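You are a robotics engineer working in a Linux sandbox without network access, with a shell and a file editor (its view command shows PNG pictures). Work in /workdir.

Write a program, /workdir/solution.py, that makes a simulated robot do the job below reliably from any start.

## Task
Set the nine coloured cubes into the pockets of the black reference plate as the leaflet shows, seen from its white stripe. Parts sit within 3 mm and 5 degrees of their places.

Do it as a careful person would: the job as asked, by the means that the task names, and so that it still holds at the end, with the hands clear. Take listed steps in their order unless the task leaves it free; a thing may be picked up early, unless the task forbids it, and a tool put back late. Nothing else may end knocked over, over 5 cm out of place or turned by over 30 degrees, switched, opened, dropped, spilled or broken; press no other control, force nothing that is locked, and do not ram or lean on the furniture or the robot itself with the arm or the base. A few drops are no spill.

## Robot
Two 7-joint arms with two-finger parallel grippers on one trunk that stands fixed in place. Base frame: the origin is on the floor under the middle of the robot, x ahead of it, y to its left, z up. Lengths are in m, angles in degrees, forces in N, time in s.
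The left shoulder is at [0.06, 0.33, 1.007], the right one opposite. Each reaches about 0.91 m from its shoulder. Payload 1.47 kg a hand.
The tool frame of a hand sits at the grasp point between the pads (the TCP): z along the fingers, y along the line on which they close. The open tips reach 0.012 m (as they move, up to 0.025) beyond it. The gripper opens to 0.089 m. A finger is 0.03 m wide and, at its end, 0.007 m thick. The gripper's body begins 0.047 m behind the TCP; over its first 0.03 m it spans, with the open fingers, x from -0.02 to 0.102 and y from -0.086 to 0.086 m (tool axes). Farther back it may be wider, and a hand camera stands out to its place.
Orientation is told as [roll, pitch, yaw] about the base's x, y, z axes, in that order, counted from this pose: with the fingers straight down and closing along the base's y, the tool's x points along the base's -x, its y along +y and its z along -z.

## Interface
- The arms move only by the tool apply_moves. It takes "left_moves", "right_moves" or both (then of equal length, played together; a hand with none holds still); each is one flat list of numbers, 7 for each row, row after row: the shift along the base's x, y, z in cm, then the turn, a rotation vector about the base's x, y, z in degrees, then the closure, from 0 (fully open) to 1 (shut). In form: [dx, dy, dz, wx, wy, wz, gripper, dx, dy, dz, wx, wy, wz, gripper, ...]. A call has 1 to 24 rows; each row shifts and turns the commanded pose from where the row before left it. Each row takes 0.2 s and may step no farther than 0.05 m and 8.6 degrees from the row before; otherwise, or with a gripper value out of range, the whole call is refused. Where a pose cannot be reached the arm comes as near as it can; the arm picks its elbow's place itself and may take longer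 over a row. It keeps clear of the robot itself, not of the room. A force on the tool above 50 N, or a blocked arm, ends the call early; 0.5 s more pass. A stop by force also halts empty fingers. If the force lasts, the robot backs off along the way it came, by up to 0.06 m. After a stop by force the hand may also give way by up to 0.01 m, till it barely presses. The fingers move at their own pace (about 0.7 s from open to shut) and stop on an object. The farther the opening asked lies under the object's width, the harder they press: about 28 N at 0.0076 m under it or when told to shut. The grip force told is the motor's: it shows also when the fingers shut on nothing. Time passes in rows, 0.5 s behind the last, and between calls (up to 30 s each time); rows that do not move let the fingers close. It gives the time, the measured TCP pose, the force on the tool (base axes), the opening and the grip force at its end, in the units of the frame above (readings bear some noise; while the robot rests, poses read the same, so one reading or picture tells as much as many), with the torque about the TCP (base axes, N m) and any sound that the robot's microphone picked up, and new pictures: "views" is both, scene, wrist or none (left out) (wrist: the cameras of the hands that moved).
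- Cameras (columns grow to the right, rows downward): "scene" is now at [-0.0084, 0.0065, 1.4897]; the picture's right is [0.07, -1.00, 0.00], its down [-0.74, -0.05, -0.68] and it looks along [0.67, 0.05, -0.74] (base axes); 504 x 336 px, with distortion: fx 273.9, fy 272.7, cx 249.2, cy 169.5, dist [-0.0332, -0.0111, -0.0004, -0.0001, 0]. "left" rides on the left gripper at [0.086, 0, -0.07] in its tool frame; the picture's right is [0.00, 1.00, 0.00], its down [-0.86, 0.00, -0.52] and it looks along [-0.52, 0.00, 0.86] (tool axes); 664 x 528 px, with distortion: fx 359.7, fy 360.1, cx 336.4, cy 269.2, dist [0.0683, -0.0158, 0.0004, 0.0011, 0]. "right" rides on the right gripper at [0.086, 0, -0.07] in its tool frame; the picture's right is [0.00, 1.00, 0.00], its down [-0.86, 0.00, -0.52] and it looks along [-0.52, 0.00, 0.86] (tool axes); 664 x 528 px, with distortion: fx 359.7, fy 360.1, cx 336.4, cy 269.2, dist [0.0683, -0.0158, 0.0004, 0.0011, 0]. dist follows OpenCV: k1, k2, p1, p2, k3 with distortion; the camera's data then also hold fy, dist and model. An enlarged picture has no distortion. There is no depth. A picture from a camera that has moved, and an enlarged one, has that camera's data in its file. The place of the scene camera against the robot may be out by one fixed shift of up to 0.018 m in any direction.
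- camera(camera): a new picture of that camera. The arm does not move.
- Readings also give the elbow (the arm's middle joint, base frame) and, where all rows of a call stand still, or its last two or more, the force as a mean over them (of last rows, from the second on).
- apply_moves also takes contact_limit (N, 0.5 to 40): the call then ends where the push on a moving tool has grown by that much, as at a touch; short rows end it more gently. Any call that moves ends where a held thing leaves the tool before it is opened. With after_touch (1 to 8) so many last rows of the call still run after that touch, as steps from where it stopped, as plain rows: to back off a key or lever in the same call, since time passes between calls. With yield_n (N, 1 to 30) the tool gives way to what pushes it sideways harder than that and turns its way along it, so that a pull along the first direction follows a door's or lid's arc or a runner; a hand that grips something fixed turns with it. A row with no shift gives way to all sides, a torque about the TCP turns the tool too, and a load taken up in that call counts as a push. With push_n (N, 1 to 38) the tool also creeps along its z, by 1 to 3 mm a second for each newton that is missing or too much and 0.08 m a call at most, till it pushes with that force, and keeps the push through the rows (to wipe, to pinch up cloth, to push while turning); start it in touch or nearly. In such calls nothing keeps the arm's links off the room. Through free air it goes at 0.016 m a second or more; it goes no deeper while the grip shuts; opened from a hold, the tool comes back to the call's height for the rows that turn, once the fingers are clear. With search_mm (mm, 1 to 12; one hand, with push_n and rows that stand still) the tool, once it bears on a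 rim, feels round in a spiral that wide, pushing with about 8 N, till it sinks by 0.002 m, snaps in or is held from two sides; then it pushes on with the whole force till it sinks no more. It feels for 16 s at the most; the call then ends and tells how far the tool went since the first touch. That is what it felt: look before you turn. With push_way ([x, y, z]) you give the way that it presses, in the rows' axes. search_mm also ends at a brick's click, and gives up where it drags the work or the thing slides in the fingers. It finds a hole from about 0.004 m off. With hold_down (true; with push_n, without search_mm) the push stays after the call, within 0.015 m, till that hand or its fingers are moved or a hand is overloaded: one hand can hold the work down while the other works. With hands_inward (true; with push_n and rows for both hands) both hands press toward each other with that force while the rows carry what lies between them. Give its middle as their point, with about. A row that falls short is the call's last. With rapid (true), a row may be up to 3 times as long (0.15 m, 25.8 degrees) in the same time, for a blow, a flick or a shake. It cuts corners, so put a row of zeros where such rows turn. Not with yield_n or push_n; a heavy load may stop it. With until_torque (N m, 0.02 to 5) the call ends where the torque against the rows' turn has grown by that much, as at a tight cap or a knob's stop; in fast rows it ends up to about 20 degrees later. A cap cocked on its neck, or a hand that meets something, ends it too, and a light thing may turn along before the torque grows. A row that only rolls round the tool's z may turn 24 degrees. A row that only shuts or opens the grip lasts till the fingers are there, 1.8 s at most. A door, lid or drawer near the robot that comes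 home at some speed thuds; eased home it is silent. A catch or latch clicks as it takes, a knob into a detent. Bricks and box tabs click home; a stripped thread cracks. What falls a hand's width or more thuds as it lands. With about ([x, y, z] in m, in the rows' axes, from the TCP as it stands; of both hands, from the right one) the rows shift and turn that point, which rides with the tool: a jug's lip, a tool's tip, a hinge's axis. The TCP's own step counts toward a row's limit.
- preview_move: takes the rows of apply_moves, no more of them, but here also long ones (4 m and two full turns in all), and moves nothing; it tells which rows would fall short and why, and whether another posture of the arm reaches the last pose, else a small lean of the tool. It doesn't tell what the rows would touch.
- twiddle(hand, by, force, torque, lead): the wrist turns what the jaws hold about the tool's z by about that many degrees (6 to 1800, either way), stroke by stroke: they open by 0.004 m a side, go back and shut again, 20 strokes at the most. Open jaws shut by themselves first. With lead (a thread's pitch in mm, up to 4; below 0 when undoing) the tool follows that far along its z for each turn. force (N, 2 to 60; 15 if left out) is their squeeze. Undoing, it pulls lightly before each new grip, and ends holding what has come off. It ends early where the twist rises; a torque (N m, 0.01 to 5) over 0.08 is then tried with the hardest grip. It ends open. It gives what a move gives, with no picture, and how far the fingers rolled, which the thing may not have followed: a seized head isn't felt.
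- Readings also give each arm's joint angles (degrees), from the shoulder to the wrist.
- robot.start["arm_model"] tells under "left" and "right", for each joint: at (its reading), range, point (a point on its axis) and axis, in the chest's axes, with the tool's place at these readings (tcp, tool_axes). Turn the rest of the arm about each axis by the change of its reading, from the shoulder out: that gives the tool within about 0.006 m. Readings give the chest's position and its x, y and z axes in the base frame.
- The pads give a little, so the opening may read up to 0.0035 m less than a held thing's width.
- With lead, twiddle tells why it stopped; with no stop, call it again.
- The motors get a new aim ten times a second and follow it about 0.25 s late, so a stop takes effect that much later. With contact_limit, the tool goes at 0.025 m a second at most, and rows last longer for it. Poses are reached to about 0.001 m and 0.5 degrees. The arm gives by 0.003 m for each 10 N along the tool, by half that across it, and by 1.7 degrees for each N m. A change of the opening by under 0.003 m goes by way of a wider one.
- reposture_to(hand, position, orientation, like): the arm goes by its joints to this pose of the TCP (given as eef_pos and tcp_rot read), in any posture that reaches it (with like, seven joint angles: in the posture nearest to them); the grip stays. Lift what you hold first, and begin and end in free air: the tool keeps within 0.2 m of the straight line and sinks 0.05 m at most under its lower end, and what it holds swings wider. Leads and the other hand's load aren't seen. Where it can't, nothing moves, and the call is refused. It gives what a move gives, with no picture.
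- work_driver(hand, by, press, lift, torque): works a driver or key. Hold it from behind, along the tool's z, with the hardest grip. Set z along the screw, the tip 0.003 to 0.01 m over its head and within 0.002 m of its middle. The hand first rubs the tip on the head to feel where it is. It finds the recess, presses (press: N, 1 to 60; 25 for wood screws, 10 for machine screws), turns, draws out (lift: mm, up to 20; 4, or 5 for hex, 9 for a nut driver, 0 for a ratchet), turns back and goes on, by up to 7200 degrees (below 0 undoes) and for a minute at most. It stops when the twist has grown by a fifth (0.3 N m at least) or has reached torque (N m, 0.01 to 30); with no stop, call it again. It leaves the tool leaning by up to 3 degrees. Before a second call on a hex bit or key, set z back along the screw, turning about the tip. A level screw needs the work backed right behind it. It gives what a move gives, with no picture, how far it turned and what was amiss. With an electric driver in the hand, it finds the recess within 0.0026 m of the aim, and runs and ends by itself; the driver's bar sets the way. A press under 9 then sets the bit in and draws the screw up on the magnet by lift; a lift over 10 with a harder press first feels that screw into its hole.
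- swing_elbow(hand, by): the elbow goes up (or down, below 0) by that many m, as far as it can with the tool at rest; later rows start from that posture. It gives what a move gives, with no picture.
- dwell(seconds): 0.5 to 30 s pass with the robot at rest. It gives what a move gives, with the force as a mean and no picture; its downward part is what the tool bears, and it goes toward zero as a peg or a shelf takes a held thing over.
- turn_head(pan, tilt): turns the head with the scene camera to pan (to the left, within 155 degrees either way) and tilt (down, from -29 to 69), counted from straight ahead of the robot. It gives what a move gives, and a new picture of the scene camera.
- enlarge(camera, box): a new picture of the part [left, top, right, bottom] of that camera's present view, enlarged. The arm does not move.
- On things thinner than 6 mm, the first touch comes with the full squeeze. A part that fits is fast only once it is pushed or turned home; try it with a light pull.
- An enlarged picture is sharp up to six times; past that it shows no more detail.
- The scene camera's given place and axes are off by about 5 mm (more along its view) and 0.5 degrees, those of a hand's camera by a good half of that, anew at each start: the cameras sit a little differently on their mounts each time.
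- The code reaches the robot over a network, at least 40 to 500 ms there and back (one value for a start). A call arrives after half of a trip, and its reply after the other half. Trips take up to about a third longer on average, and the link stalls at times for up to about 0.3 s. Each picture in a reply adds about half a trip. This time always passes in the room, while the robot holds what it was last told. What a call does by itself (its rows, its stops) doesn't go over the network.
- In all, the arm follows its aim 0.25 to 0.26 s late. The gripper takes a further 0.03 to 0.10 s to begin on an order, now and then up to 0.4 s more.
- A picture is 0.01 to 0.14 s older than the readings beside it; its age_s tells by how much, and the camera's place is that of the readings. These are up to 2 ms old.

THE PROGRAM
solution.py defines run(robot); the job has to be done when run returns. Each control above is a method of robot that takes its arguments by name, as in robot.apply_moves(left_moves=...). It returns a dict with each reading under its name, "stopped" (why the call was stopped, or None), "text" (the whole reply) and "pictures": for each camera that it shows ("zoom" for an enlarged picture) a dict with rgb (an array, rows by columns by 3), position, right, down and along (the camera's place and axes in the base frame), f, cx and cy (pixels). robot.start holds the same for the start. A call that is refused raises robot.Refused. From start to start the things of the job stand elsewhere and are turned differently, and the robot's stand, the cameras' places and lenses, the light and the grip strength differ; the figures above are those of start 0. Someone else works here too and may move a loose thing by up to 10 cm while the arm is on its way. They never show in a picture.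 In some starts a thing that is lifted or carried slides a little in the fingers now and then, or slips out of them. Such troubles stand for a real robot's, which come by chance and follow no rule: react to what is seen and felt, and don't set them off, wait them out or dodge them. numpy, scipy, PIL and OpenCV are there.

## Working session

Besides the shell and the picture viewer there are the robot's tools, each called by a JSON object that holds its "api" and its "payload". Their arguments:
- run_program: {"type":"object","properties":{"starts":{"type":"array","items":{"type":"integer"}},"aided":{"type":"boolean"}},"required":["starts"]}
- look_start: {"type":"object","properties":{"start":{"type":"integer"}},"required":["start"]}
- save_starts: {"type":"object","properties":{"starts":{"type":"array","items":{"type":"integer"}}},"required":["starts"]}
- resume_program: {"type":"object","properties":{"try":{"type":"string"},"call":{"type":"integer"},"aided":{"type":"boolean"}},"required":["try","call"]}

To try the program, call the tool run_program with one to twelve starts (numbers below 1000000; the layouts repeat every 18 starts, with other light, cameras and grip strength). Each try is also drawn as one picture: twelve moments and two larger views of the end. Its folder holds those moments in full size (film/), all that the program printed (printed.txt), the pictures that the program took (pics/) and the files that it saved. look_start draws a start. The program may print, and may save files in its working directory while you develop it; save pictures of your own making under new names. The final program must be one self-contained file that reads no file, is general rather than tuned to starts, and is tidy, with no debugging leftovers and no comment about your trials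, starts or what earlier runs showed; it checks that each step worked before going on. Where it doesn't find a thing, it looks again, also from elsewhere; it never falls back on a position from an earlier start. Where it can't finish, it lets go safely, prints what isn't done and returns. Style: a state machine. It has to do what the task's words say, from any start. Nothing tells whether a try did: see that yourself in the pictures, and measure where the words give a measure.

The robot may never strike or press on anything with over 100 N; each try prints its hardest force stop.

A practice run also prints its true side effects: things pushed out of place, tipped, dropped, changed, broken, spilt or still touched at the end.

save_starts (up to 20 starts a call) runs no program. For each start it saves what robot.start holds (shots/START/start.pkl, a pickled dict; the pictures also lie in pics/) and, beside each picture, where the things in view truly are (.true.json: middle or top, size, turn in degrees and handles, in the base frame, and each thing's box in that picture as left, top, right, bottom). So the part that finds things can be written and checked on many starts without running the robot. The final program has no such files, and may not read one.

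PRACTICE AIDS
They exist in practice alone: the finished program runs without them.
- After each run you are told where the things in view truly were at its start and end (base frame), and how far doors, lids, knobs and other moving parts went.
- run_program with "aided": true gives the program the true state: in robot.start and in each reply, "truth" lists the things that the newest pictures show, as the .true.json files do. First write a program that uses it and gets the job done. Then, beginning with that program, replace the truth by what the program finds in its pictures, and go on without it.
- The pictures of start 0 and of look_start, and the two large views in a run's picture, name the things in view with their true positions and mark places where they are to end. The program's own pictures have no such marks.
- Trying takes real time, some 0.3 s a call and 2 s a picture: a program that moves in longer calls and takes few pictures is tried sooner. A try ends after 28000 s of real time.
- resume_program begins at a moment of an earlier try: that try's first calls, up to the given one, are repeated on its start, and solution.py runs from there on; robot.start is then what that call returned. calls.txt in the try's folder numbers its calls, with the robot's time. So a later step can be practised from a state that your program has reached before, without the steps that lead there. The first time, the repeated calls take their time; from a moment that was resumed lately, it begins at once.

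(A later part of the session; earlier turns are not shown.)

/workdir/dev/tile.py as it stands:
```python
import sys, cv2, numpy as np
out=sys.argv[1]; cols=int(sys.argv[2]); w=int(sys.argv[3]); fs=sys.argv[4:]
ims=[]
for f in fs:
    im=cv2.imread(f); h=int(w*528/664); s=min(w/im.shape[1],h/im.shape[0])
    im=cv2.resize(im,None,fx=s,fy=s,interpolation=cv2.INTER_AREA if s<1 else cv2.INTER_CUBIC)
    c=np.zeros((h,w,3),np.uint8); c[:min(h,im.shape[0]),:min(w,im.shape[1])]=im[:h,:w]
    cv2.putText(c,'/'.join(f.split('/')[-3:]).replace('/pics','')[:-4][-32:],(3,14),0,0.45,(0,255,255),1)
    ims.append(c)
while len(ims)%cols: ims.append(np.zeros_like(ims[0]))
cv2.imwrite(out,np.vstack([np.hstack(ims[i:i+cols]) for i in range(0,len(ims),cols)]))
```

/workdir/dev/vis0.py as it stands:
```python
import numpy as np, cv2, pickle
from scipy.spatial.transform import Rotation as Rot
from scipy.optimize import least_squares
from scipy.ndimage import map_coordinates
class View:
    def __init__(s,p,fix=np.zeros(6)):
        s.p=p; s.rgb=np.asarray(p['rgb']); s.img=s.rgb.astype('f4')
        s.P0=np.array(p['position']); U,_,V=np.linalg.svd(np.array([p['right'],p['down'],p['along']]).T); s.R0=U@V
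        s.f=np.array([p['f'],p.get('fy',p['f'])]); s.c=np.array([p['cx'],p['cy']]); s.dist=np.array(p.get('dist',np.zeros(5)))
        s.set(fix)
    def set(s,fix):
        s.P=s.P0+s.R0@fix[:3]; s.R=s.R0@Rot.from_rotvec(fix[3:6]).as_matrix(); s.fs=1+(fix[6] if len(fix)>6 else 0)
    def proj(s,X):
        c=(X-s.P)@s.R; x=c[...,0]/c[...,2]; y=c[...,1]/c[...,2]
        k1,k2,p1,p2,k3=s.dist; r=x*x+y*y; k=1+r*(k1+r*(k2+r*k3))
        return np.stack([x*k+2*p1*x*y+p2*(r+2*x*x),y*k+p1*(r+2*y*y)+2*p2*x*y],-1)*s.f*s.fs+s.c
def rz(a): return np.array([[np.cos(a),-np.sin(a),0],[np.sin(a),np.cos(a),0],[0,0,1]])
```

{"api": "run_program", "payload": {"starts": [1,2,3,4,5,6,7,8,9], "aided": true}}

```text
start 1: the program ran to its end; ended at 43 s after 19 calls; force stops 0; side effects: none; picture: runs/006_start1/film.png
truly, at the start (base frame, m): reference plate middle [0.532, 0.326, 0.859], turned -118.0 degrees; reference cube middle [0.579, -0.123, 0.865], turned -65.0 degrees; reference cube middle [0.505, 0.147, 0.865], turned -95.0 degrees; reference cube middle [0.589, 0.042, 0.869], turned 119.0 degrees; reference cube middle [0.432, 0.071, 0.865], turned 90.0 degrees; reference cube middle [0.546, -0.195, 0.865], turned 147.0 degrees; reference cube middle [0.585, 0.18, 0.865], turned 8.0 degrees; reference cube middle [0.515, -0.14, 0.865], turned 74.0 degrees; reference cube middle [0.495, -0.057, 0.869], turned 0.0 degrees; reference cube middle [0.571, 0.104, 0.869], turned -79.0 degrees; shallow tray middle [0.535, 0.015, 0.857], turned -90.0 degrees; electric screwdriver middle [0.691, -0.211, 0.938], turned 72.0 degrees; leaflet middle [0.76, 0.145, 0.983], turned -92.0 degrees; screwdriver button middle [0.675, -0.262, 0.965], slid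 to -0.0 (shut 0.0, open 0.002); screwdriver stand middle [0.697, -0.193, 0.889], turned -108.0 degrees; screwdriver bit middle [0.705, -0.167, 0.867], turned to 0.0 degrees (shut 0.0, open 360.0)
truly, at the end (base frame, m): reference plate middle [0.532, 0.326, 0.859], turned -118.0 degrees; reference cube middle [0.579, -0.123, 0.865], turned -65.0 degrees; reference cube middle [0.505, 0.147, 0.865], turned -95.0 degrees; reference cube middle [0.589, 0.042, 0.869], turned 119.0 degrees; reference cube middle [0.432, 0.071, 0.865], turned 90.0 degrees; reference cube middle [0.546, -0.195, 0.865], turned 147.0 degrees; reference cube middle [0.585, 0.18, 0.865], turned 8.0 degrees; reference cube middle [0.515, -0.14, 0.865], turned 74.0 degrees; reference cube middle [0.495, -0.057, 0.869], turned 0.0 degrees; reference cube middle [0.571, 0.104, 0.869], turned -79.0 degrees; data cable middle [0.728, 0.515, 0.969]
truly, parts that move: screwdriver button slides from 0 (shut) to 2 (open) mm: -0 at the start, -0 to -0 on the way, -0 at the end; screwdriver bit turns from 0 (shut) to 360 (open) degrees: 0 at the start, 0 to 0 on the way, 0 at the end; power switch turns from 0 (shut) to 90 (open) degrees: 90 at the start, 90 to 90 on the way, 90 at the end

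start 2: the program ran to its end; ended at 45 s after 19 calls; force stops 0; side effects: none; picture: runs/006_start2/film.png
truly, at the start (base frame, m): reference plate middle [0.581, 0.202, 0.859], turned -73.0 degrees; reference cube middle [0.561, 0.059, 0.865], turned 150.0 degrees; reference cube middle [0.525, -0.233, 0.865], turned 36.0 degrees; reference cube middle [0.586, -0.01, 0.869], turned 63.0 degrees; reference cube middle [0.602, -0.149, 0.869], turned 57.0 degrees; reference cube middle [0.662, -0.232, 0.865], turned -101.0 degrees; reference cube middle [0.531, -0.017, 0.869], turned -84.0 degrees; reference cube middle [0.469, -0.087, 0.865], turned -162.0 degrees; reference cube middle [0.495, 0.065, 0.865], turned -158.0 degrees; reference cube middle [0.664, -0.306, 0.865], turned -127.0 degrees; shallow tray middle [0.585, -0.085, 0.857], turned -90.0 degrees; screwdriver button middle [0.725, -0.362, 0.965], slid to -0.0 (shut 0.0, open 0.002)
truly, at the end (base frame, m): reference plate middle [0.581, 0.202, 0.859], turned -73.0 degrees; reference cube middle [0.561, 0.059, 0.865], turned 150.0 degrees; reference cube middle [0.525, -0.233, 0.865], turned 36.0 degrees; reference cube middle [0.586, -0.01, 0.869], turned 63.0 degrees; reference cube middle [0.602, -0.149, 0.869], turned 57.0 degrees; reference cube middle [0.662, -0.232, 0.865], turned -101.0 degrees; reference cube middle [0.531, -0.017, 0.869], turned -84.0 degrees; reference cube middle [0.469, -0.087, 0.865], turned -162.0 degrees; reference cube middle [0.495, 0.065, 0.865], turned -158.0 degrees; reference cube middle [0.577, -0.293, 0.865], turned -125.0 degrees
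truly, parts that move: screwdriver button slides from 0 (shut) to 2 (open) mm: -0 at the start, -0 to -0 on the way, -0 at the end; screwdriver bit turns from 0 (shut) to 360 (open) degrees: 0 at the start, 0 to 0 on the way, 0 at the end; power switch turns from 0 (shut) to 90 (open) degrees: 90 at the start, 90 to 90 on the way, 90 at the end; clamp switch turns from -25 (shut) to 25 (open) degrees: -25 at the start, -25 to -25 on the way, -25 at the end

start 3: the program ran to its end; ended at 35 s after 19 calls; force stops 0; side effects: none; picture: runs/006_start3/film.png
truly, at the start (base frame, m): reference plate middle [0.575, 0.25, 0.859], turned -1.0 degrees; reference cube middle [0.581, -0.195, 0.865], turned 176.0 degrees; reference cube middle [0.468, -0.067, 0.865], turned 79.0 degrees; reference cube middle [0.53, 0.049, 0.869], turned -13.0 degrees; reference cube middle [0.481, -0.003, 0.865], turned 178.0 degrees; reference cube middle [0.563, -0.032, 0.869], turned 81.0 degrees; reference cube middle [0.475, 0.081, 0.865], turned 100.0 degrees; reference cube middle [0.644, -0.116, 0.869], turned 53.0 degrees; reference cube middle [0.583, 0.102, 0.865], turned -59.0 degrees; reference cube middle [0.584, -0.09, 0.869], turned -114.0 degrees; shallow tray middle [0.585, -0.035, 0.857], turned -90.0 degrees; electric screwdriver middle [0.741, -0.261, 0.938], turned 72.0 degrees
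truly, at the end (base frame, m): reference plate middle [0.575, 0.25, 0.859], turned -1.0 degrees; reference cube middle [0.581, -0.195, 0.865], turned 176.0 degrees; reference cube middle [0.468, -0.067, 0.865], turned 79.0 degrees; reference cube middle [0.53, 0.049, 0.869], turned -13.0 degrees; reference cube middle [0.481, -0.003, 0.865], turned 178.0 degrees; reference cube middle [0.563, -0.032, 0.869], turned 81.0 degrees; reference cube middle [0.475, 0.081, 0.865], turned 100.0 degrees; reference cube middle [0.644, -0.116, 0.869], turned 53.0 degrees; reference cube middle [0.583, 0.102, 0.865], turned -59.0 degrees; reference cube middle [0.584, -0.09, 0.869], turned -114.0 degrees
truly, parts that move: screwdriver bit turns from 0 (shut) to 360 (open) degrees: 0 at the start, 0 to 0 on the way, 0 at the end; power switch turns from 0 (shut) to 90 (open) degrees: 90 at the start, 90 to 90 on the way, 90 at the end; screwdriver button slides from 0 (shut) to 2 (open) mm: -0 at the start, -0 to -0 on the way, -0 at the end

start 4: the program ran to its end; ended at 36 s after 19 calls; force stops 0; side effects: none; picture: runs/006_start4/film.png
truly, at the start (base frame, m): reference plate middle [0.479, 0.325, 0.859], turned -33.0 degrees; reference cube middle [0.484, 0.016, 0.869], turned -98.0 degrees; reference cube middle [0.474, -0.153, 0.865], turned -67.0 degrees; reference cube middle [0.528, -0.199, 0.865], turned 0.0 degrees; reference cube middle [0.538, 0.016, 0.869], turned -83.0 degrees; reference cube middle [0.422, 0.025, 0.869], turned -161.0 degrees; reference cube middle [0.431, 0.083, 0.869], turned -84.0 degrees; reference cube middle [0.523, -0.042, 0.869], turned 22.0 degrees; reference cube middle [0.37, 0.026,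 0.865], turned -25.0 degrees; reference cube middle [0.477, 0.16, 0.865], turned -58.0 degrees; shallow tray middle [0.485, 0.015, 0.857], turned -90.0 degrees; electric screwdriver middle [0.641, -0.211, 0.938], turned 72.0 degrees; screwdriver stand middle [0.647, -0.193, 0.889], turned -108.0 degrees; leaflet middle [0.706, 0.146, 0.983], turned -88.0 degrees
truly, at the end (base frame, m): reference plate middle [0.479, 0.325, 0.859], turned -33.0 degrees; reference cube middle [0.484, 0.016, 0.869], turned -98.0 degrees; reference cube middle [0.474, -0.153, 0.865], turned -67.0 degrees; reference cube middle [0.528, -0.199, 0.865], turned 0.0 degrees; reference cube middle [0.538, 0.016, 0.869], turned -83.0 degrees; reference cube middle [0.422, 0.025, 0.869], turned -161.0 degrees; reference cube middle [0.431, 0.083, 0.869], turned -84.0 degrees; reference cube middle [0.523, -0.042, 0.869], turned 22.0 degrees; reference cube middle [0.37, 0.026, 0.865], turned -25.0 degrees; reference cube middle [0.477, 0.16, 0.865], turned -58.0 degrees; data cable middle [0.678, 0.515, 0.969]; clamp switch middle [0.681, -0.448, 0.926], turned to -25.0 degrees (shut -25.0, open 25.0); scan button middle [0.69, -0.568, 0.912], slid to -0.0 (shut 0.0, open 0.004); turn button middle [0.69, -0.508, 0.912], slid to -0.0 (shut 0.0, open 0.004)
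truly, parts that move: clamp switch turns from -25 (shut) to 25 (open) degrees: -25 at the start, -25 to -25 on the way, -25 at the end; scan button slides from 0 (shut) to 4 (open) mm: -0 at the start, -0 to -0 on the way, -0 at the end; turn button slides from 0 (shut) to 4 (open) mm: -0 at the start, -0 to -0 on the way, -0 at the end; screwdriver bit turns from 0 (shut) to 360 (open) degrees: 0 at the start, 0 to 0 on the way, 0 at the end; screwdriver button slides from 0 (shut) to 2 (open) mm: -0 at the start, -0 to -0 on the way, -0 at the end; power switch turns from 0 (shut) to 90 (open) degrees: 90 at the start, 90 to 90 on the way, 90 at the end

start 5: the program ran to its end; ended at 50 s after 19 calls; force stops 0; side effects: none; picture: runs/006_start5/film.png
truly, at the start (base frame, m): reference plate middle [0.694, 0.15, 0.859], turned -172.0 degrees; reference cube middle [0.645, -0.146, 0.869], turned -144.0 degrees; reference cube middle [0.686, 0.023, 0.865], turned 132.0 degrees; reference cube middle [0.572, 0.034, 0.865], turned -74.0 degrees; reference cube middle [0.639, -0.064, 0.869], turned -3.0 degrees; reference cube middle [0.766, -0.359, 0.865], turned 61.0 degrees; reference cube middle [0.57, -0.206, 0.865], turned -17.0 degrees; reference cube middle [0.682, -0.295, 0.865], turned 142.0 degrees; reference cube middle [0.714, -0.078, 0.869], turned 46.0 degrees; reference cube middle [0.583, -0.265, 0.865], turned 48.0 degrees
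truly, at the end (base frame, m): reference plate middle [0.694, 0.15, 0.859], turned -172.0 degrees; reference cube middle [0.645, -0.146, 0.869], turned -144.0 degrees; reference cube middle [0.686, 0.023, 0.865], turned 132.0 degrees; reference cube middle [0.572, 0.034, 0.865], turned -74.0 degrees; reference cube middle [0.639, -0.064, 0.869], turned -3.0 degrees; reference cube middle [0.766, -0.359, 0.865], turned 61.0 degrees; reference cube middle [0.57, -0.206, 0.865], turned -17.0 degrees; reference cube middle [0.682, -0.295, 0.865], turned 142.0 degrees; reference cube middle [0.714, -0.078, 0.869], turned 46.0 degrees; reference cube middle [0.583, -0.265, 0.865], turned 48.0 degrees
truly, parts that move: screwdriver bit turns from 0 (shut) to 360 (open) degrees: 0 at the start, 0 to 0 on the way, 0 at the end; screwdriver button slides from 0 (shut) to 2 (open) mm: -0 at the start, -0 to -0 on the way, -0 at the end; power switch turns from 0 (shut) to 90 (open) degrees: 90 at the start, 90 to 90 on the way, 90 at the end; clamp switch turns from -25 (shut) to 25 (open) degrees: -25 at the start, -25 to -25 on the way, -25 at the end

start 6: the program ran to its end; ended at 48 s after 19 calls; force stops 0; side effects: none; picture: runs/006_start6/film.png
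truly, at the start (base frame, m): reference plate middle [0.634, 0.176, 0.859], turned -113.0 degrees; reference cube middle [0.527, -0.109, 0.865], turned 111.0 degrees; reference cube middle [0.708, -0.293, 0.865], turned -174.0 degrees; reference cube middle [0.69, -0.019, 0.869], turned -83.0 degrees; reference cube middle [0.695, -0.108, 0.869], turned 104.0 degrees; reference cube middle [0.524, -0.051, 0.865], turned 63.0 degrees; reference cube middle [0.642, -0.15, 0.869], turned 161.0 degrees; reference cube middle [0.652, -0.244, 0.865], turned 108.0 degrees; reference cube middle [0.635, -0.019, 0.869], turned -91.0 degrees; reference cube middle [0.631, -0.069, 0.869], turned 67.0 degrees; shallow tray middle [0.635, -0.085, 0.857], turned -90.0 degrees
truly, at the end (base frame, m): reference plate middle [0.634, 0.176, 0.859], turned -113.0 degrees; reference cube middle [0.527, -0.109, 0.865], turned 111.0 degrees; reference cube middle [0.708, -0.293, 0.865], turned -174.0 degrees; reference cube middle [0.69, -0.019, 0.869], turned -83.0 degrees; reference cube middle [0.695, -0.108, 0.869], turned 104.0 degrees; reference cube middle [0.524, -0.051, 0.865], turned 63.0 degrees; reference cube middle [0.642, -0.15, 0.869], turned 161.0 degrees; reference cube middle [0.652, -0.244, 0.865], turned 108.0 degrees; reference cube middle [0.635, -0.019, 0.869], turned -91.0 degrees; reference cube middle [0.631, -0.069, 0.869], turned 67.0 degrees
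truly, parts that move: screwdriver button slides from 0 (shut) to 2 (open) mm: -0 at the start, -0 to -0 on the way, -0 at the end; power switch turns from 0 (shut) to 90 (open) degrees: 90 at the start, 90 to 90 on the way, 90 at the end; clamp switch turns from -25 (shut) to 25 (open) degrees: -25 at the start, -25 to -25 on the way, -25 at the end; turn button slides from 0 (shut) to 4 (open) mm: -0 at the start, -0 to -0 on the way, -0 at the end; screwdriver bit turns from 0 (shut) to 360 (open) degrees: 0 at the start, 0 to 0 on the way, 0 at the end

start 7: the program ran to its end; ended at 38 s after 19 calls; force stops 0; side effects: none; picture: runs/006_start7/film.png
truly, at the start (base frame, m): reference plate middle [0.627, 0.118, 0.859], turned -28.0 degrees; reference cube middle [0.673, -0.188, 0.869], turned 20.0 degrees; reference cube middle [0.606, -0.373, 0.865], turned 113.0 degrees; reference cube middle [0.521, -0.038, 0.865], turned 66.0 degrees; reference cube middle [0.69, -0.112, 0.869], turned 154.0 degrees; reference cube middle [0.697, -0.022, 0.865], turned 165.0 degrees; reference cube middle [0.587, -0.163, 0.869], turned -98.0 degrees; reference cube middle [0.681, -0.341, 0.865], turned 129.0 degrees; reference cube middle [0.695, -0.242, 0.869], turned 130.0 degrees; reference cube middle [0.521, -0.092, 0.865], turned -169.0 degrees
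truly, at the end (base frame, m): reference plate middle [0.627, 0.118, 0.859], turned -28.0 degrees; reference cube middle [0.673, -0.188, 0.869], turned 20.0 degrees; reference cube middle [0.606, -0.373, 0.865], turned 113.0 degrees; reference cube middle [0.521, -0.038, 0.865], turned 66.0 degrees; reference cube middle [0.69, -0.112, 0.869], turned 154.0 degrees; reference cube middle [0.697, -0.022, 0.865], turned 165.0 degrees; reference cube middle [0.587, -0.163, 0.869], turned -98.0 degrees; reference cube middle [0.681, -0.341, 0.865], turned 129.0 degrees; reference cube middle [0.695, -0.242, 0.869], turned 130.0 degrees; reference cube middle [0.521, -0.092, 0.865], turned -169.0 degrees
truly, parts that move: power switch turns from 0 (shut) to 90 (open) degrees: 90 at the start, 90 to 90 on the way, 90 at the end; clamp switch turns from -25 (shut) to 25 (open) degrees: -25 at the start, -25 to -25 on the way, -25 at the end; screwdriver bit turns from 0 (shut) to 360 (open) degrees: 0 at the start, 0 to 0 on the way, 0 at the end; screwdriver button slides from 0 (shut) to 2 (open) mm: -0 at the start, -0 to -0 on the way, -0 at the end

start 8: the program ran to its end; ended at 50 s after 19 calls; force stops 0; side effects: none; picture: runs/006_start8/film.png
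truly, at the start (base frame, m): reference plate middle [0.678, 0.14, 0.859], turned 18.0 degrees; reference cube middle [0.684, -0.134, 0.869], turned -98.0 degrees; reference cube middle [0.632, -0.274, 0.865], turned 171.0 degrees; reference cube middle [0.744, -0.133, 0.869], turned -42.0 degrees; reference cube middle [0.756, -0.303, 0.865], turned 8.0 degrees; reference cube middle [0.698, -0.291, 0.865], turned -98.0 degrees; reference cube middle [0.581, 0.004, 0.865], turned 11.0 degrees; reference cube middle [0.626, -0.199, 0.869], turned 65.0 degrees; reference cube middle [0.697, -0.229, 0.869], turned 90.0 degrees; reference cube middle [0.567, -0.127, 0.865], turned -86.0 degrees
truly, at the end (base frame, m): reference plate middle [0.678, 0.14, 0.859], turned 18.0 degrees; reference cube middle [0.684, -0.134, 0.869], turned -98.0 degrees; reference cube middle [0.632, -0.274, 0.865], turned 171.0 degrees; reference cube middle [0.744, -0.133, 0.869], turned -42.0 degrees; reference cube middle [0.756, -0.303, 0.865], turned 8.0 degrees; reference cube middle [0.698, -0.291, 0.865], turned -98.0 degrees; reference cube middle [0.581, 0.004, 0.865], turned 11.0 degrees; reference cube middle [0.626, -0.199, 0.869], turned 65.0 degrees; reference cube middle [0.697, -0.229, 0.869], turned 90.0 degrees; reference cube middle [0.567, -0.127, 0.865], turned -86.0 degrees
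truly, parts that move: screwdriver bit turns from 0 (shut) to 360 (open) degrees: 0 at the start, 0 to 0 on the way, 0 at the end; screwdriver button slides from 0 (shut) to 2 (open) mm: -0 at the start, -0 to -0 on the way, -0 at the end; power switch turns from 0 (shut) to 90 (open) degrees: 90 at the start, 90 to 90 on the way, 90 at the end; clamp switch turns from -25 (shut) to 25 (open) degrees: -25 at the start, -25 to -25 on the way, -25 at the end

start 9: the program ran to its end; ended at 36 s after 19 calls; force stops 0; side effects: none; picture: runs/006_start9/film.png
truly, at the start (base frame, m): reference plate middle [0.513, 0.227, 0.859], turned -4.0 degrees; reference cube middle [0.533, 0.048, 0.865], turned 85.0 degrees; reference cube middle [0.619, -0.238, 0.865], turned 164.0 degrees; reference cube middle [0.572, -0.129, 0.869], turned 90.0 degrees; reference cube middle [0.458, -0.262, 0.865], turned -59.0 degrees; reference cube middle [0.516, -0.162, 0.869], turned 21.0 degrees; reference cube middle [0.536, -0.245, 0.865], turned 164.0 degrees; reference cube middle [0.488, -0.053, 0.869], turned 16.0 degrees; reference cube middle [0.572, -0.082, 0.869], turned -88.0 degrees; reference cube middle [0.464, 0.079, 0.865], turned -92.0 degrees; shallow tray middle [0.535, -0.085, 0.857], turned -90.0 degrees; screwdriver button middle [0.675, -0.362, 0.965], slid to -0.0 (shut 0.0, open 0.002); electric screwdriver middle [0.691, -0.311, 0.938], turned 72.0 degrees; screwdriver stand middle [0.697, -0.293, 0.889], turned -108.0 degrees
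truly, at the end (base frame, m): reference plate middle [0.513, 0.227, 0.859], turned -4.0 degrees; reference cube middle [0.533, 0.048, 0.865], turned 85.0 degrees; reference cube middle [0.619, -0.238, 0.865], turned 164.0 degrees; reference cube middle [0.572, -0.129, 0.869], turned 90.0 degrees; reference cube middle [0.458, -0.262, 0.865], turned -59.0 degrees; reference cube middle [0.516, -0.162, 0.869], turned 21.0 degrees; reference cube middle [0.536, -0.245, 0.865], turned 164.0 degrees; reference cube middle [0.488, -0.053, 0.869], turned 16.0 degrees; reference cube middle [0.572, -0.082, 0.869], turned -88.0 degrees; reference cube middle [0.464, 0.079, 0.865], turned -92.0 degrees; screwdriver button middle [0.675, -0.362, 0.965], slid to -0.0 (shut 0.0, open 0.002)
truly, parts that move: screwdriver button slides from 0 (shut) to 2 (open) mm: -0 at the start, -0 to -0 on the way, -0 at the end; screwdriver bit turns from 0 (shut) to 360 (open) degrees: 0 at the start, 0 to 0 on the way, 0 at the end; power switch turns from 0 (shut) to 90 (open) degrees: 90 at the start, 90 to 90 on the way, 90 at the end
```

```bash
cd /workdir; ls runs/006_start5/pics | grep png | tr '\n' ' '; python3 dev/tile.py dev/t.png 3 520 $(for s in 1 2 3 4 5 6 7 8 9; do ls runs/006_start$s/pics/*zoom.png | head -1; done)
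```

```text
000_left.png 000_right.png 000_scene.png 007_scene.png 008_zoom.png 009_zoom.png 010_zoom.png 011_left.png 013_left.png 014_left.png 015_left.png 017_left.png 020_right.png 021_right.png 023_right.png 024_right.png 
```

View /workdir/dev/t.png

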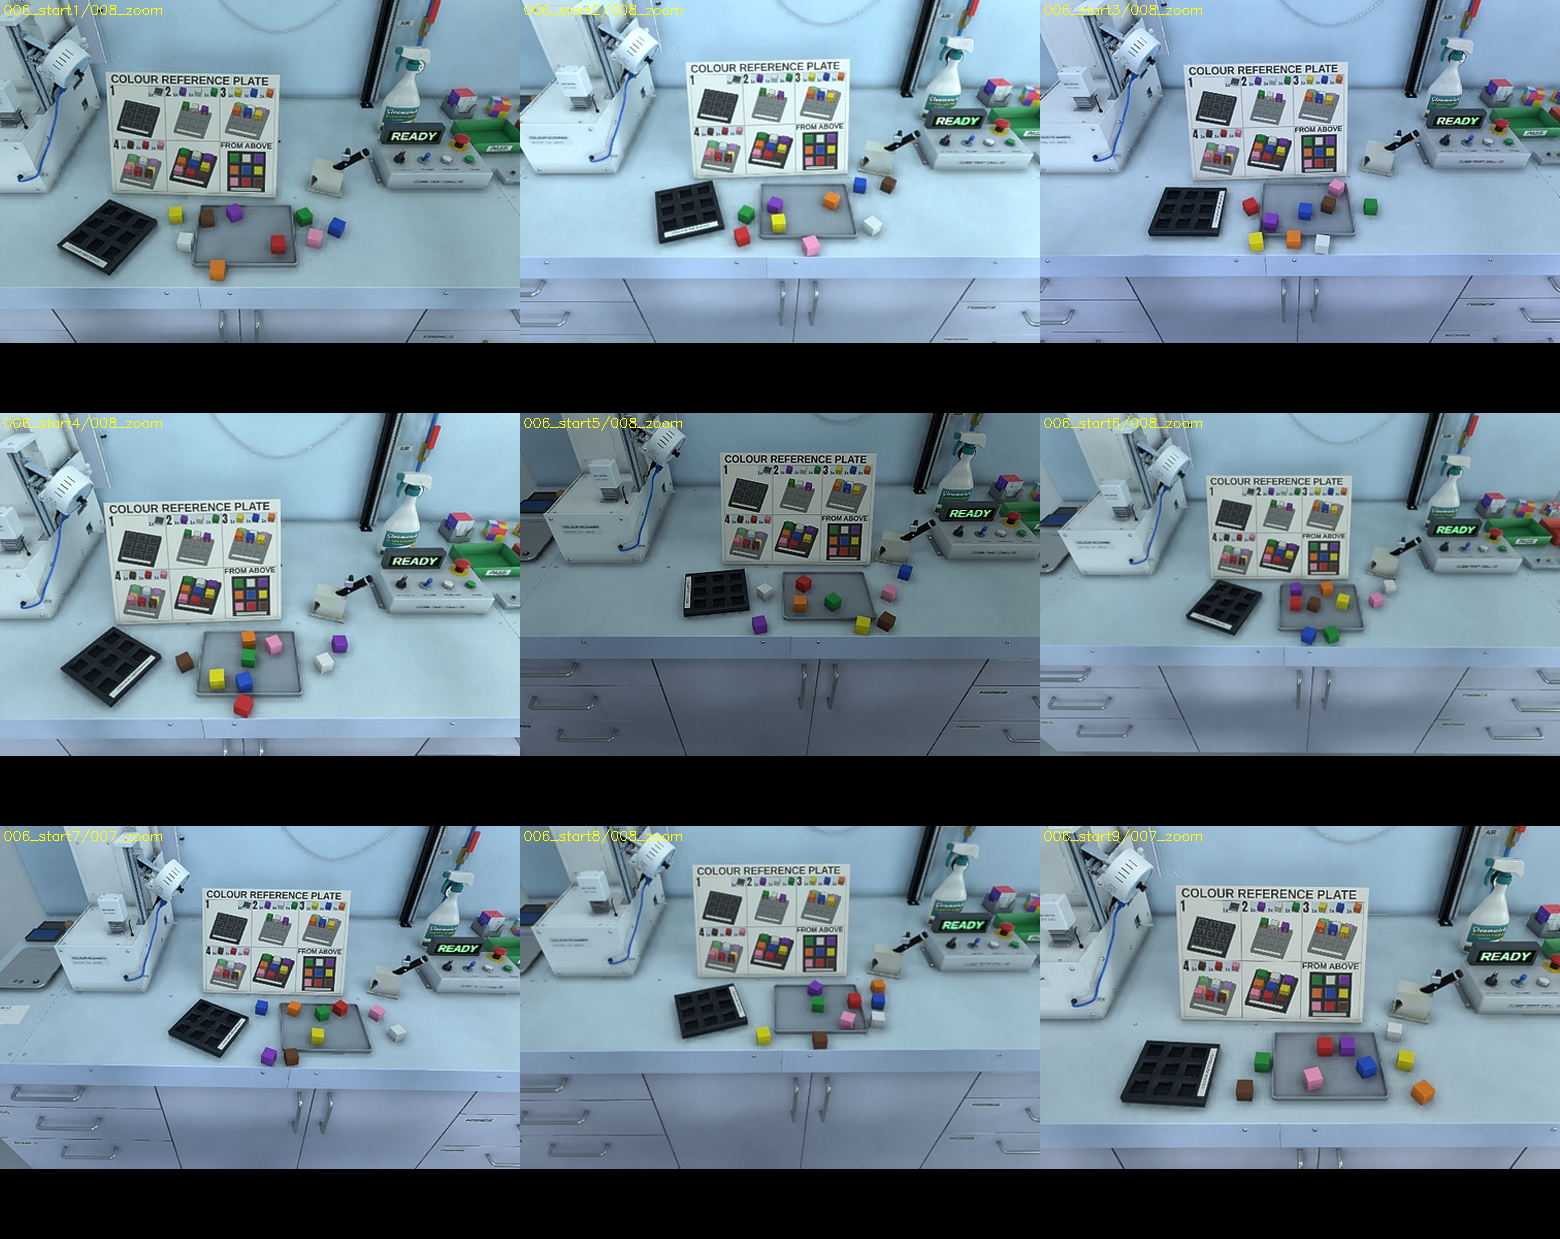

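```bash
cd /workdir
cat > dev/col.py <<'E'
import sys; sys.path.insert(0,'dev')
from vis0 import *
import json,glob
np.set_printoptions(precision=2,suppress=True,linewidth=200)
NAMES='red orange yellow green blue purple pink brown white'.split()
REF=np.array([[170,25,35],[215,115,30],[215,205,30],[25,130,55],[25,60,180],[115,50,170],[215,130,180],[95,60,45],[190,205,210.]])
def feat(c): c=c+4.; return c/c.sum(-1,keepdims=True)
rows=[]
for s in range(1,10):
    for d in pickle.load(open(f'runs/006_start{s}/log.pkl','rb')):
        for cam,p in d['pictures'].items():
            if cam not in('left','right'): continue
            v=View(p); im=cv2.GaussianBlur(v.img,(0,0),1)
            mx=im.max(2); mn=im.min(2); m=(mx>np.percentile(mx,50))&(mn>0.55*mx); ref=np.median(im[m],0)
            for t in d['truth']:
                if t['name']!='reference cube': continue
                u=v.proj(np.array(t['centre'])); 
                if not(30<u[0]<634 and 30<u[1]<330): continue
                Q=rz(np.radians(t['yaw']))
                for n in [(0,0,1),(1,0,0),(-1,0,0),(0,1,0),(0,-1,0)]:
                    n=Q@n; c=t['centre']+n*.015; e=v.P-c
                    if e@n/np.linalg.norm(e)<.45: continue
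                    u=v.proj(c).round().astype(int); col=im[u[1],u[0]]
                    k=np.linalg.norm(feat(col)-feat(REF),axis=1).argmin()
                    rows.append((k,s,n[2]>.5,*col,*ref))
rows=np.array(rows)
print('refs',rows[:,6:].min(0),rows[:,6:].max(0)); r=rows[:,6:]/rows[:,7:8]; print(np.percentile(r,[0,10,50,90,100],axis=0))
for k,n in enumerate(NAMES):
    r=rows[rows[:,0]==k]; c=r[:,3:6]/r[:,6:]; f=c/c.sum(1,keepdims=True)
    print(n,len(r),'norm',np.median(c,0),'chroma',np.median(f,0),'lo',np.percentile(f,3,0),'hi',np.percentile(f,97,0),'max',np.percentile(c.max(1),[0,3,50,97,100]))
E
python3 dev/col.py; python3 dev/tile.py dev/t.png 4 400 $(for s in 2 5 6 8; do ls runs/006_start$s/pics/*left.png | sed -n '2p;5p'; ls runs/006_start$s/pics/*right.png | sed -n '2p;4p'; done)
```

```text
Traceback (most recent call last):
  File "/workdir/dev/col.py", line 23, in <module>
    u=v.proj(c).round().astype(int); col=im[u[1],u[0]]
                                         ~~^^^^^^^^^^^
IndexError: index 744 is out of bounds for axis 0 with size 528
```

View /workdir/dev/t.png

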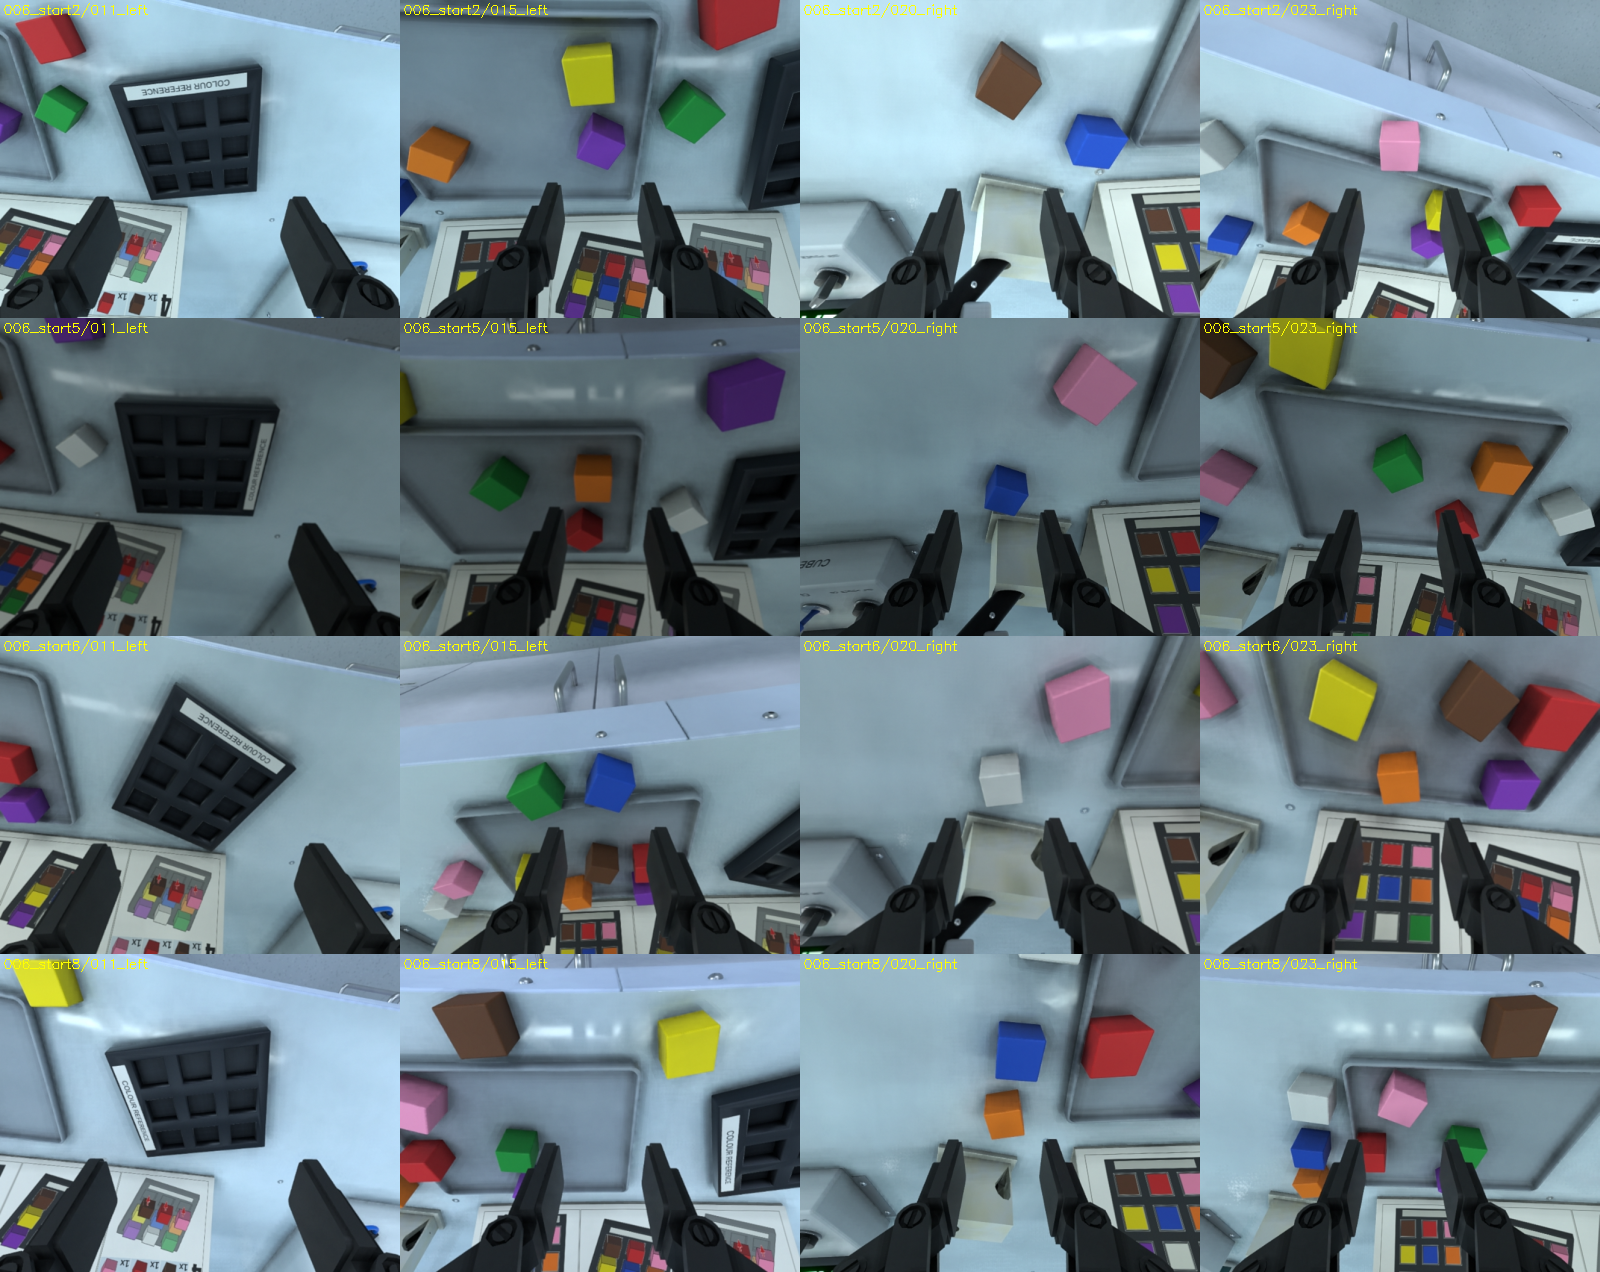

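```bash
cd /workdir; python3 - <<'E'
t=open('dev/col.py').read()
t=t.replace("if not(30<u[0]<634","e=np.array(t['centre'])-v.P\n                if e@v.R[:,2]/np.linalg.norm(e)<.6: continue\n                if not(30<u[0]<634")
t=t.replace("print(n,len(r)","if n=='white': print(np.c_[r[:,1:3],c,np.log(c[:,0]/c[:,2]),np.log(c[:,1]/c[:,2])][::3].round(2))\n    print(n,len(r)")
open('dev/col.py','w').write(t)
E
python3 dev/col.py
```

```text
refs [ 87.27 104.14 112.54] [190.48 227.92 242.31]
[[0.8  1.   1.05]
 [0.82 1.   1.06]
 [0.85 1.   1.08]
 [0.86 1.   1.12]
 [0.89 1.   1.18]]
red 41 norm [1.04 0.25 0.25] chroma [0.67 0.16 0.16] lo [0.66 0.15 0.15] hi [0.7  0.17 0.17] max [0.56 0.59 1.04 1.23 1.25]
orange 34 norm [1.25 0.61 0.2 ] chroma [0.6 0.3 0.1] lo [0.58 0.29 0.09] hi [0.62 0.31 0.12] max [0.62 0.64 1.25 1.46 1.62]
yellow 59 norm [1.19 1.03 0.15] chroma [0.5  0.43 0.07] lo [0.47 0.42 0.06] hi [0.51 0.44 0.1 ] max [0.5  0.55 1.19 1.44 1.47]
green 59 norm [0.21 0.68 0.29] chroma [0.18 0.57 0.25] lo [0.16 0.54 0.24] hi [0.2  0.6  0.27] max [0.32 0.37 0.68 0.8  0.92]
blue 49 norm [0.22 0.38 0.85] chroma [0.15 0.26 0.59] lo [0.14 0.26 0.57] hi [0.17 0.27 0.6 ] max [0.49 0.53 0.85 1.05 1.12]
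purple 41 norm [0.69 0.33 0.85] chroma [0.37 0.17 0.46] lo [0.36 0.17 0.43] hi [0.4  0.18 0.47] max [0.38 0.39 0.85 1.05 1.08]
pink 49 norm [1.25 0.72 0.86] chroma [0.44 0.25 0.3 ] lo [0.43 0.25 0.29] hi [0.46 0.26 0.32] max [0.64 0.76 1.25 1.4  1.4 ]
brown 62 norm [0.55 0.33 0.23] chroma [0.48 0.3  0.21] lo [0.46 0.17 0.17] hi [0.65 0.31 0.23] max [0.3  0.31 0.55 0.83 1.08]
[[ 1.    1.    1.17  1.09  1.05  0.11  0.04]
 [ 1.    1.    1.27  1.21  1.19  0.07  0.01]
 [ 1.    1.    1.43  1.36  1.34  0.06  0.01]
 [ 2.    1.    0.19  0.18  0.18  0.01  0.01]
 [ 3.    1.    1.22  1.16  1.09  0.12  0.06]
 [ 4.    0.    0.77  0.74  0.72  0.07  0.03]
 [ 4.    0.    0.87  0.87  0.87  0.01  0.01]
 [ 5.    1.    1.29  1.17  1.11  0.15  0.05]
 [ 5.    0.    0.82  0.76  0.7   0.15  0.08]
 [ 5.    0.    0.87  0.83  0.8   0.09  0.04]
 [ 6.    1.    1.13  1.06  1.    0.12  0.05]
 [ 7.    1.    1.14  1.06  1.01  0.12  0.05]
 [ 7.    0.    0.73  0.72  0.69  0.07  0.05]
 [ 8.    1.    1.16  1.09  1.02  0.13  0.07]
 [ 8.    1.    1.21  1.15  1.08  0.11  0.06]
 [ 9.    0.    0.21  0.22  0.21 -0.01  0.04]
 [ 9.    1.    1.23  1.23  1.17  0.05  0.05]]
white 50 norm [1.11 1.04 0.99] chroma [0.35 0.33 0.32] lo [0.33 0.33 0.31] hi [0.36 0.34 0.33] max [0.16 0.17 1.11 1.38 1.43]
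```

```bash
cd /workdir; cat > dev/warm.py <<'E'
import cv2, numpy as np, sys, glob
fs=[sorted(glob.glob(f'runs/006_start{s}/pics/*zoom.png'))[2] for s in (2,3,7,9)]+['runs/006_start5/pics/015_left.png','runs/006_start6/pics/020_right.png','runs/006_start8/pics/023_right.png','runs/005_start0/pics/065_left.png']
out=[]
for i,f in enumerate(fs):
    im=cv2.GaussianBlur(cv2.imread(f)[:,:,::-1].astype('f4'),(0,0),1.2)+2
    mx=im.max(2); mn=im.min(2); m=(mx>np.percentile(mx,50))&(mn>0.55*mx)&(mx<250); ref=np.median(im[m],0)
    c=im/ref; w=np.log(c[...,0]/c[...,2]); ch=c/c.sum(2,keepdims=True)
    g=np.clip(128+w*700,0,255).astype('u1')
    cv2.imwrite(f'/tmp/w{i}.png',g)
E
python3 dev/warm.py; python3 dev/tile.py dev/t.png 4 400 /tmp/w[0-7].png
```

```text
(no output)
```

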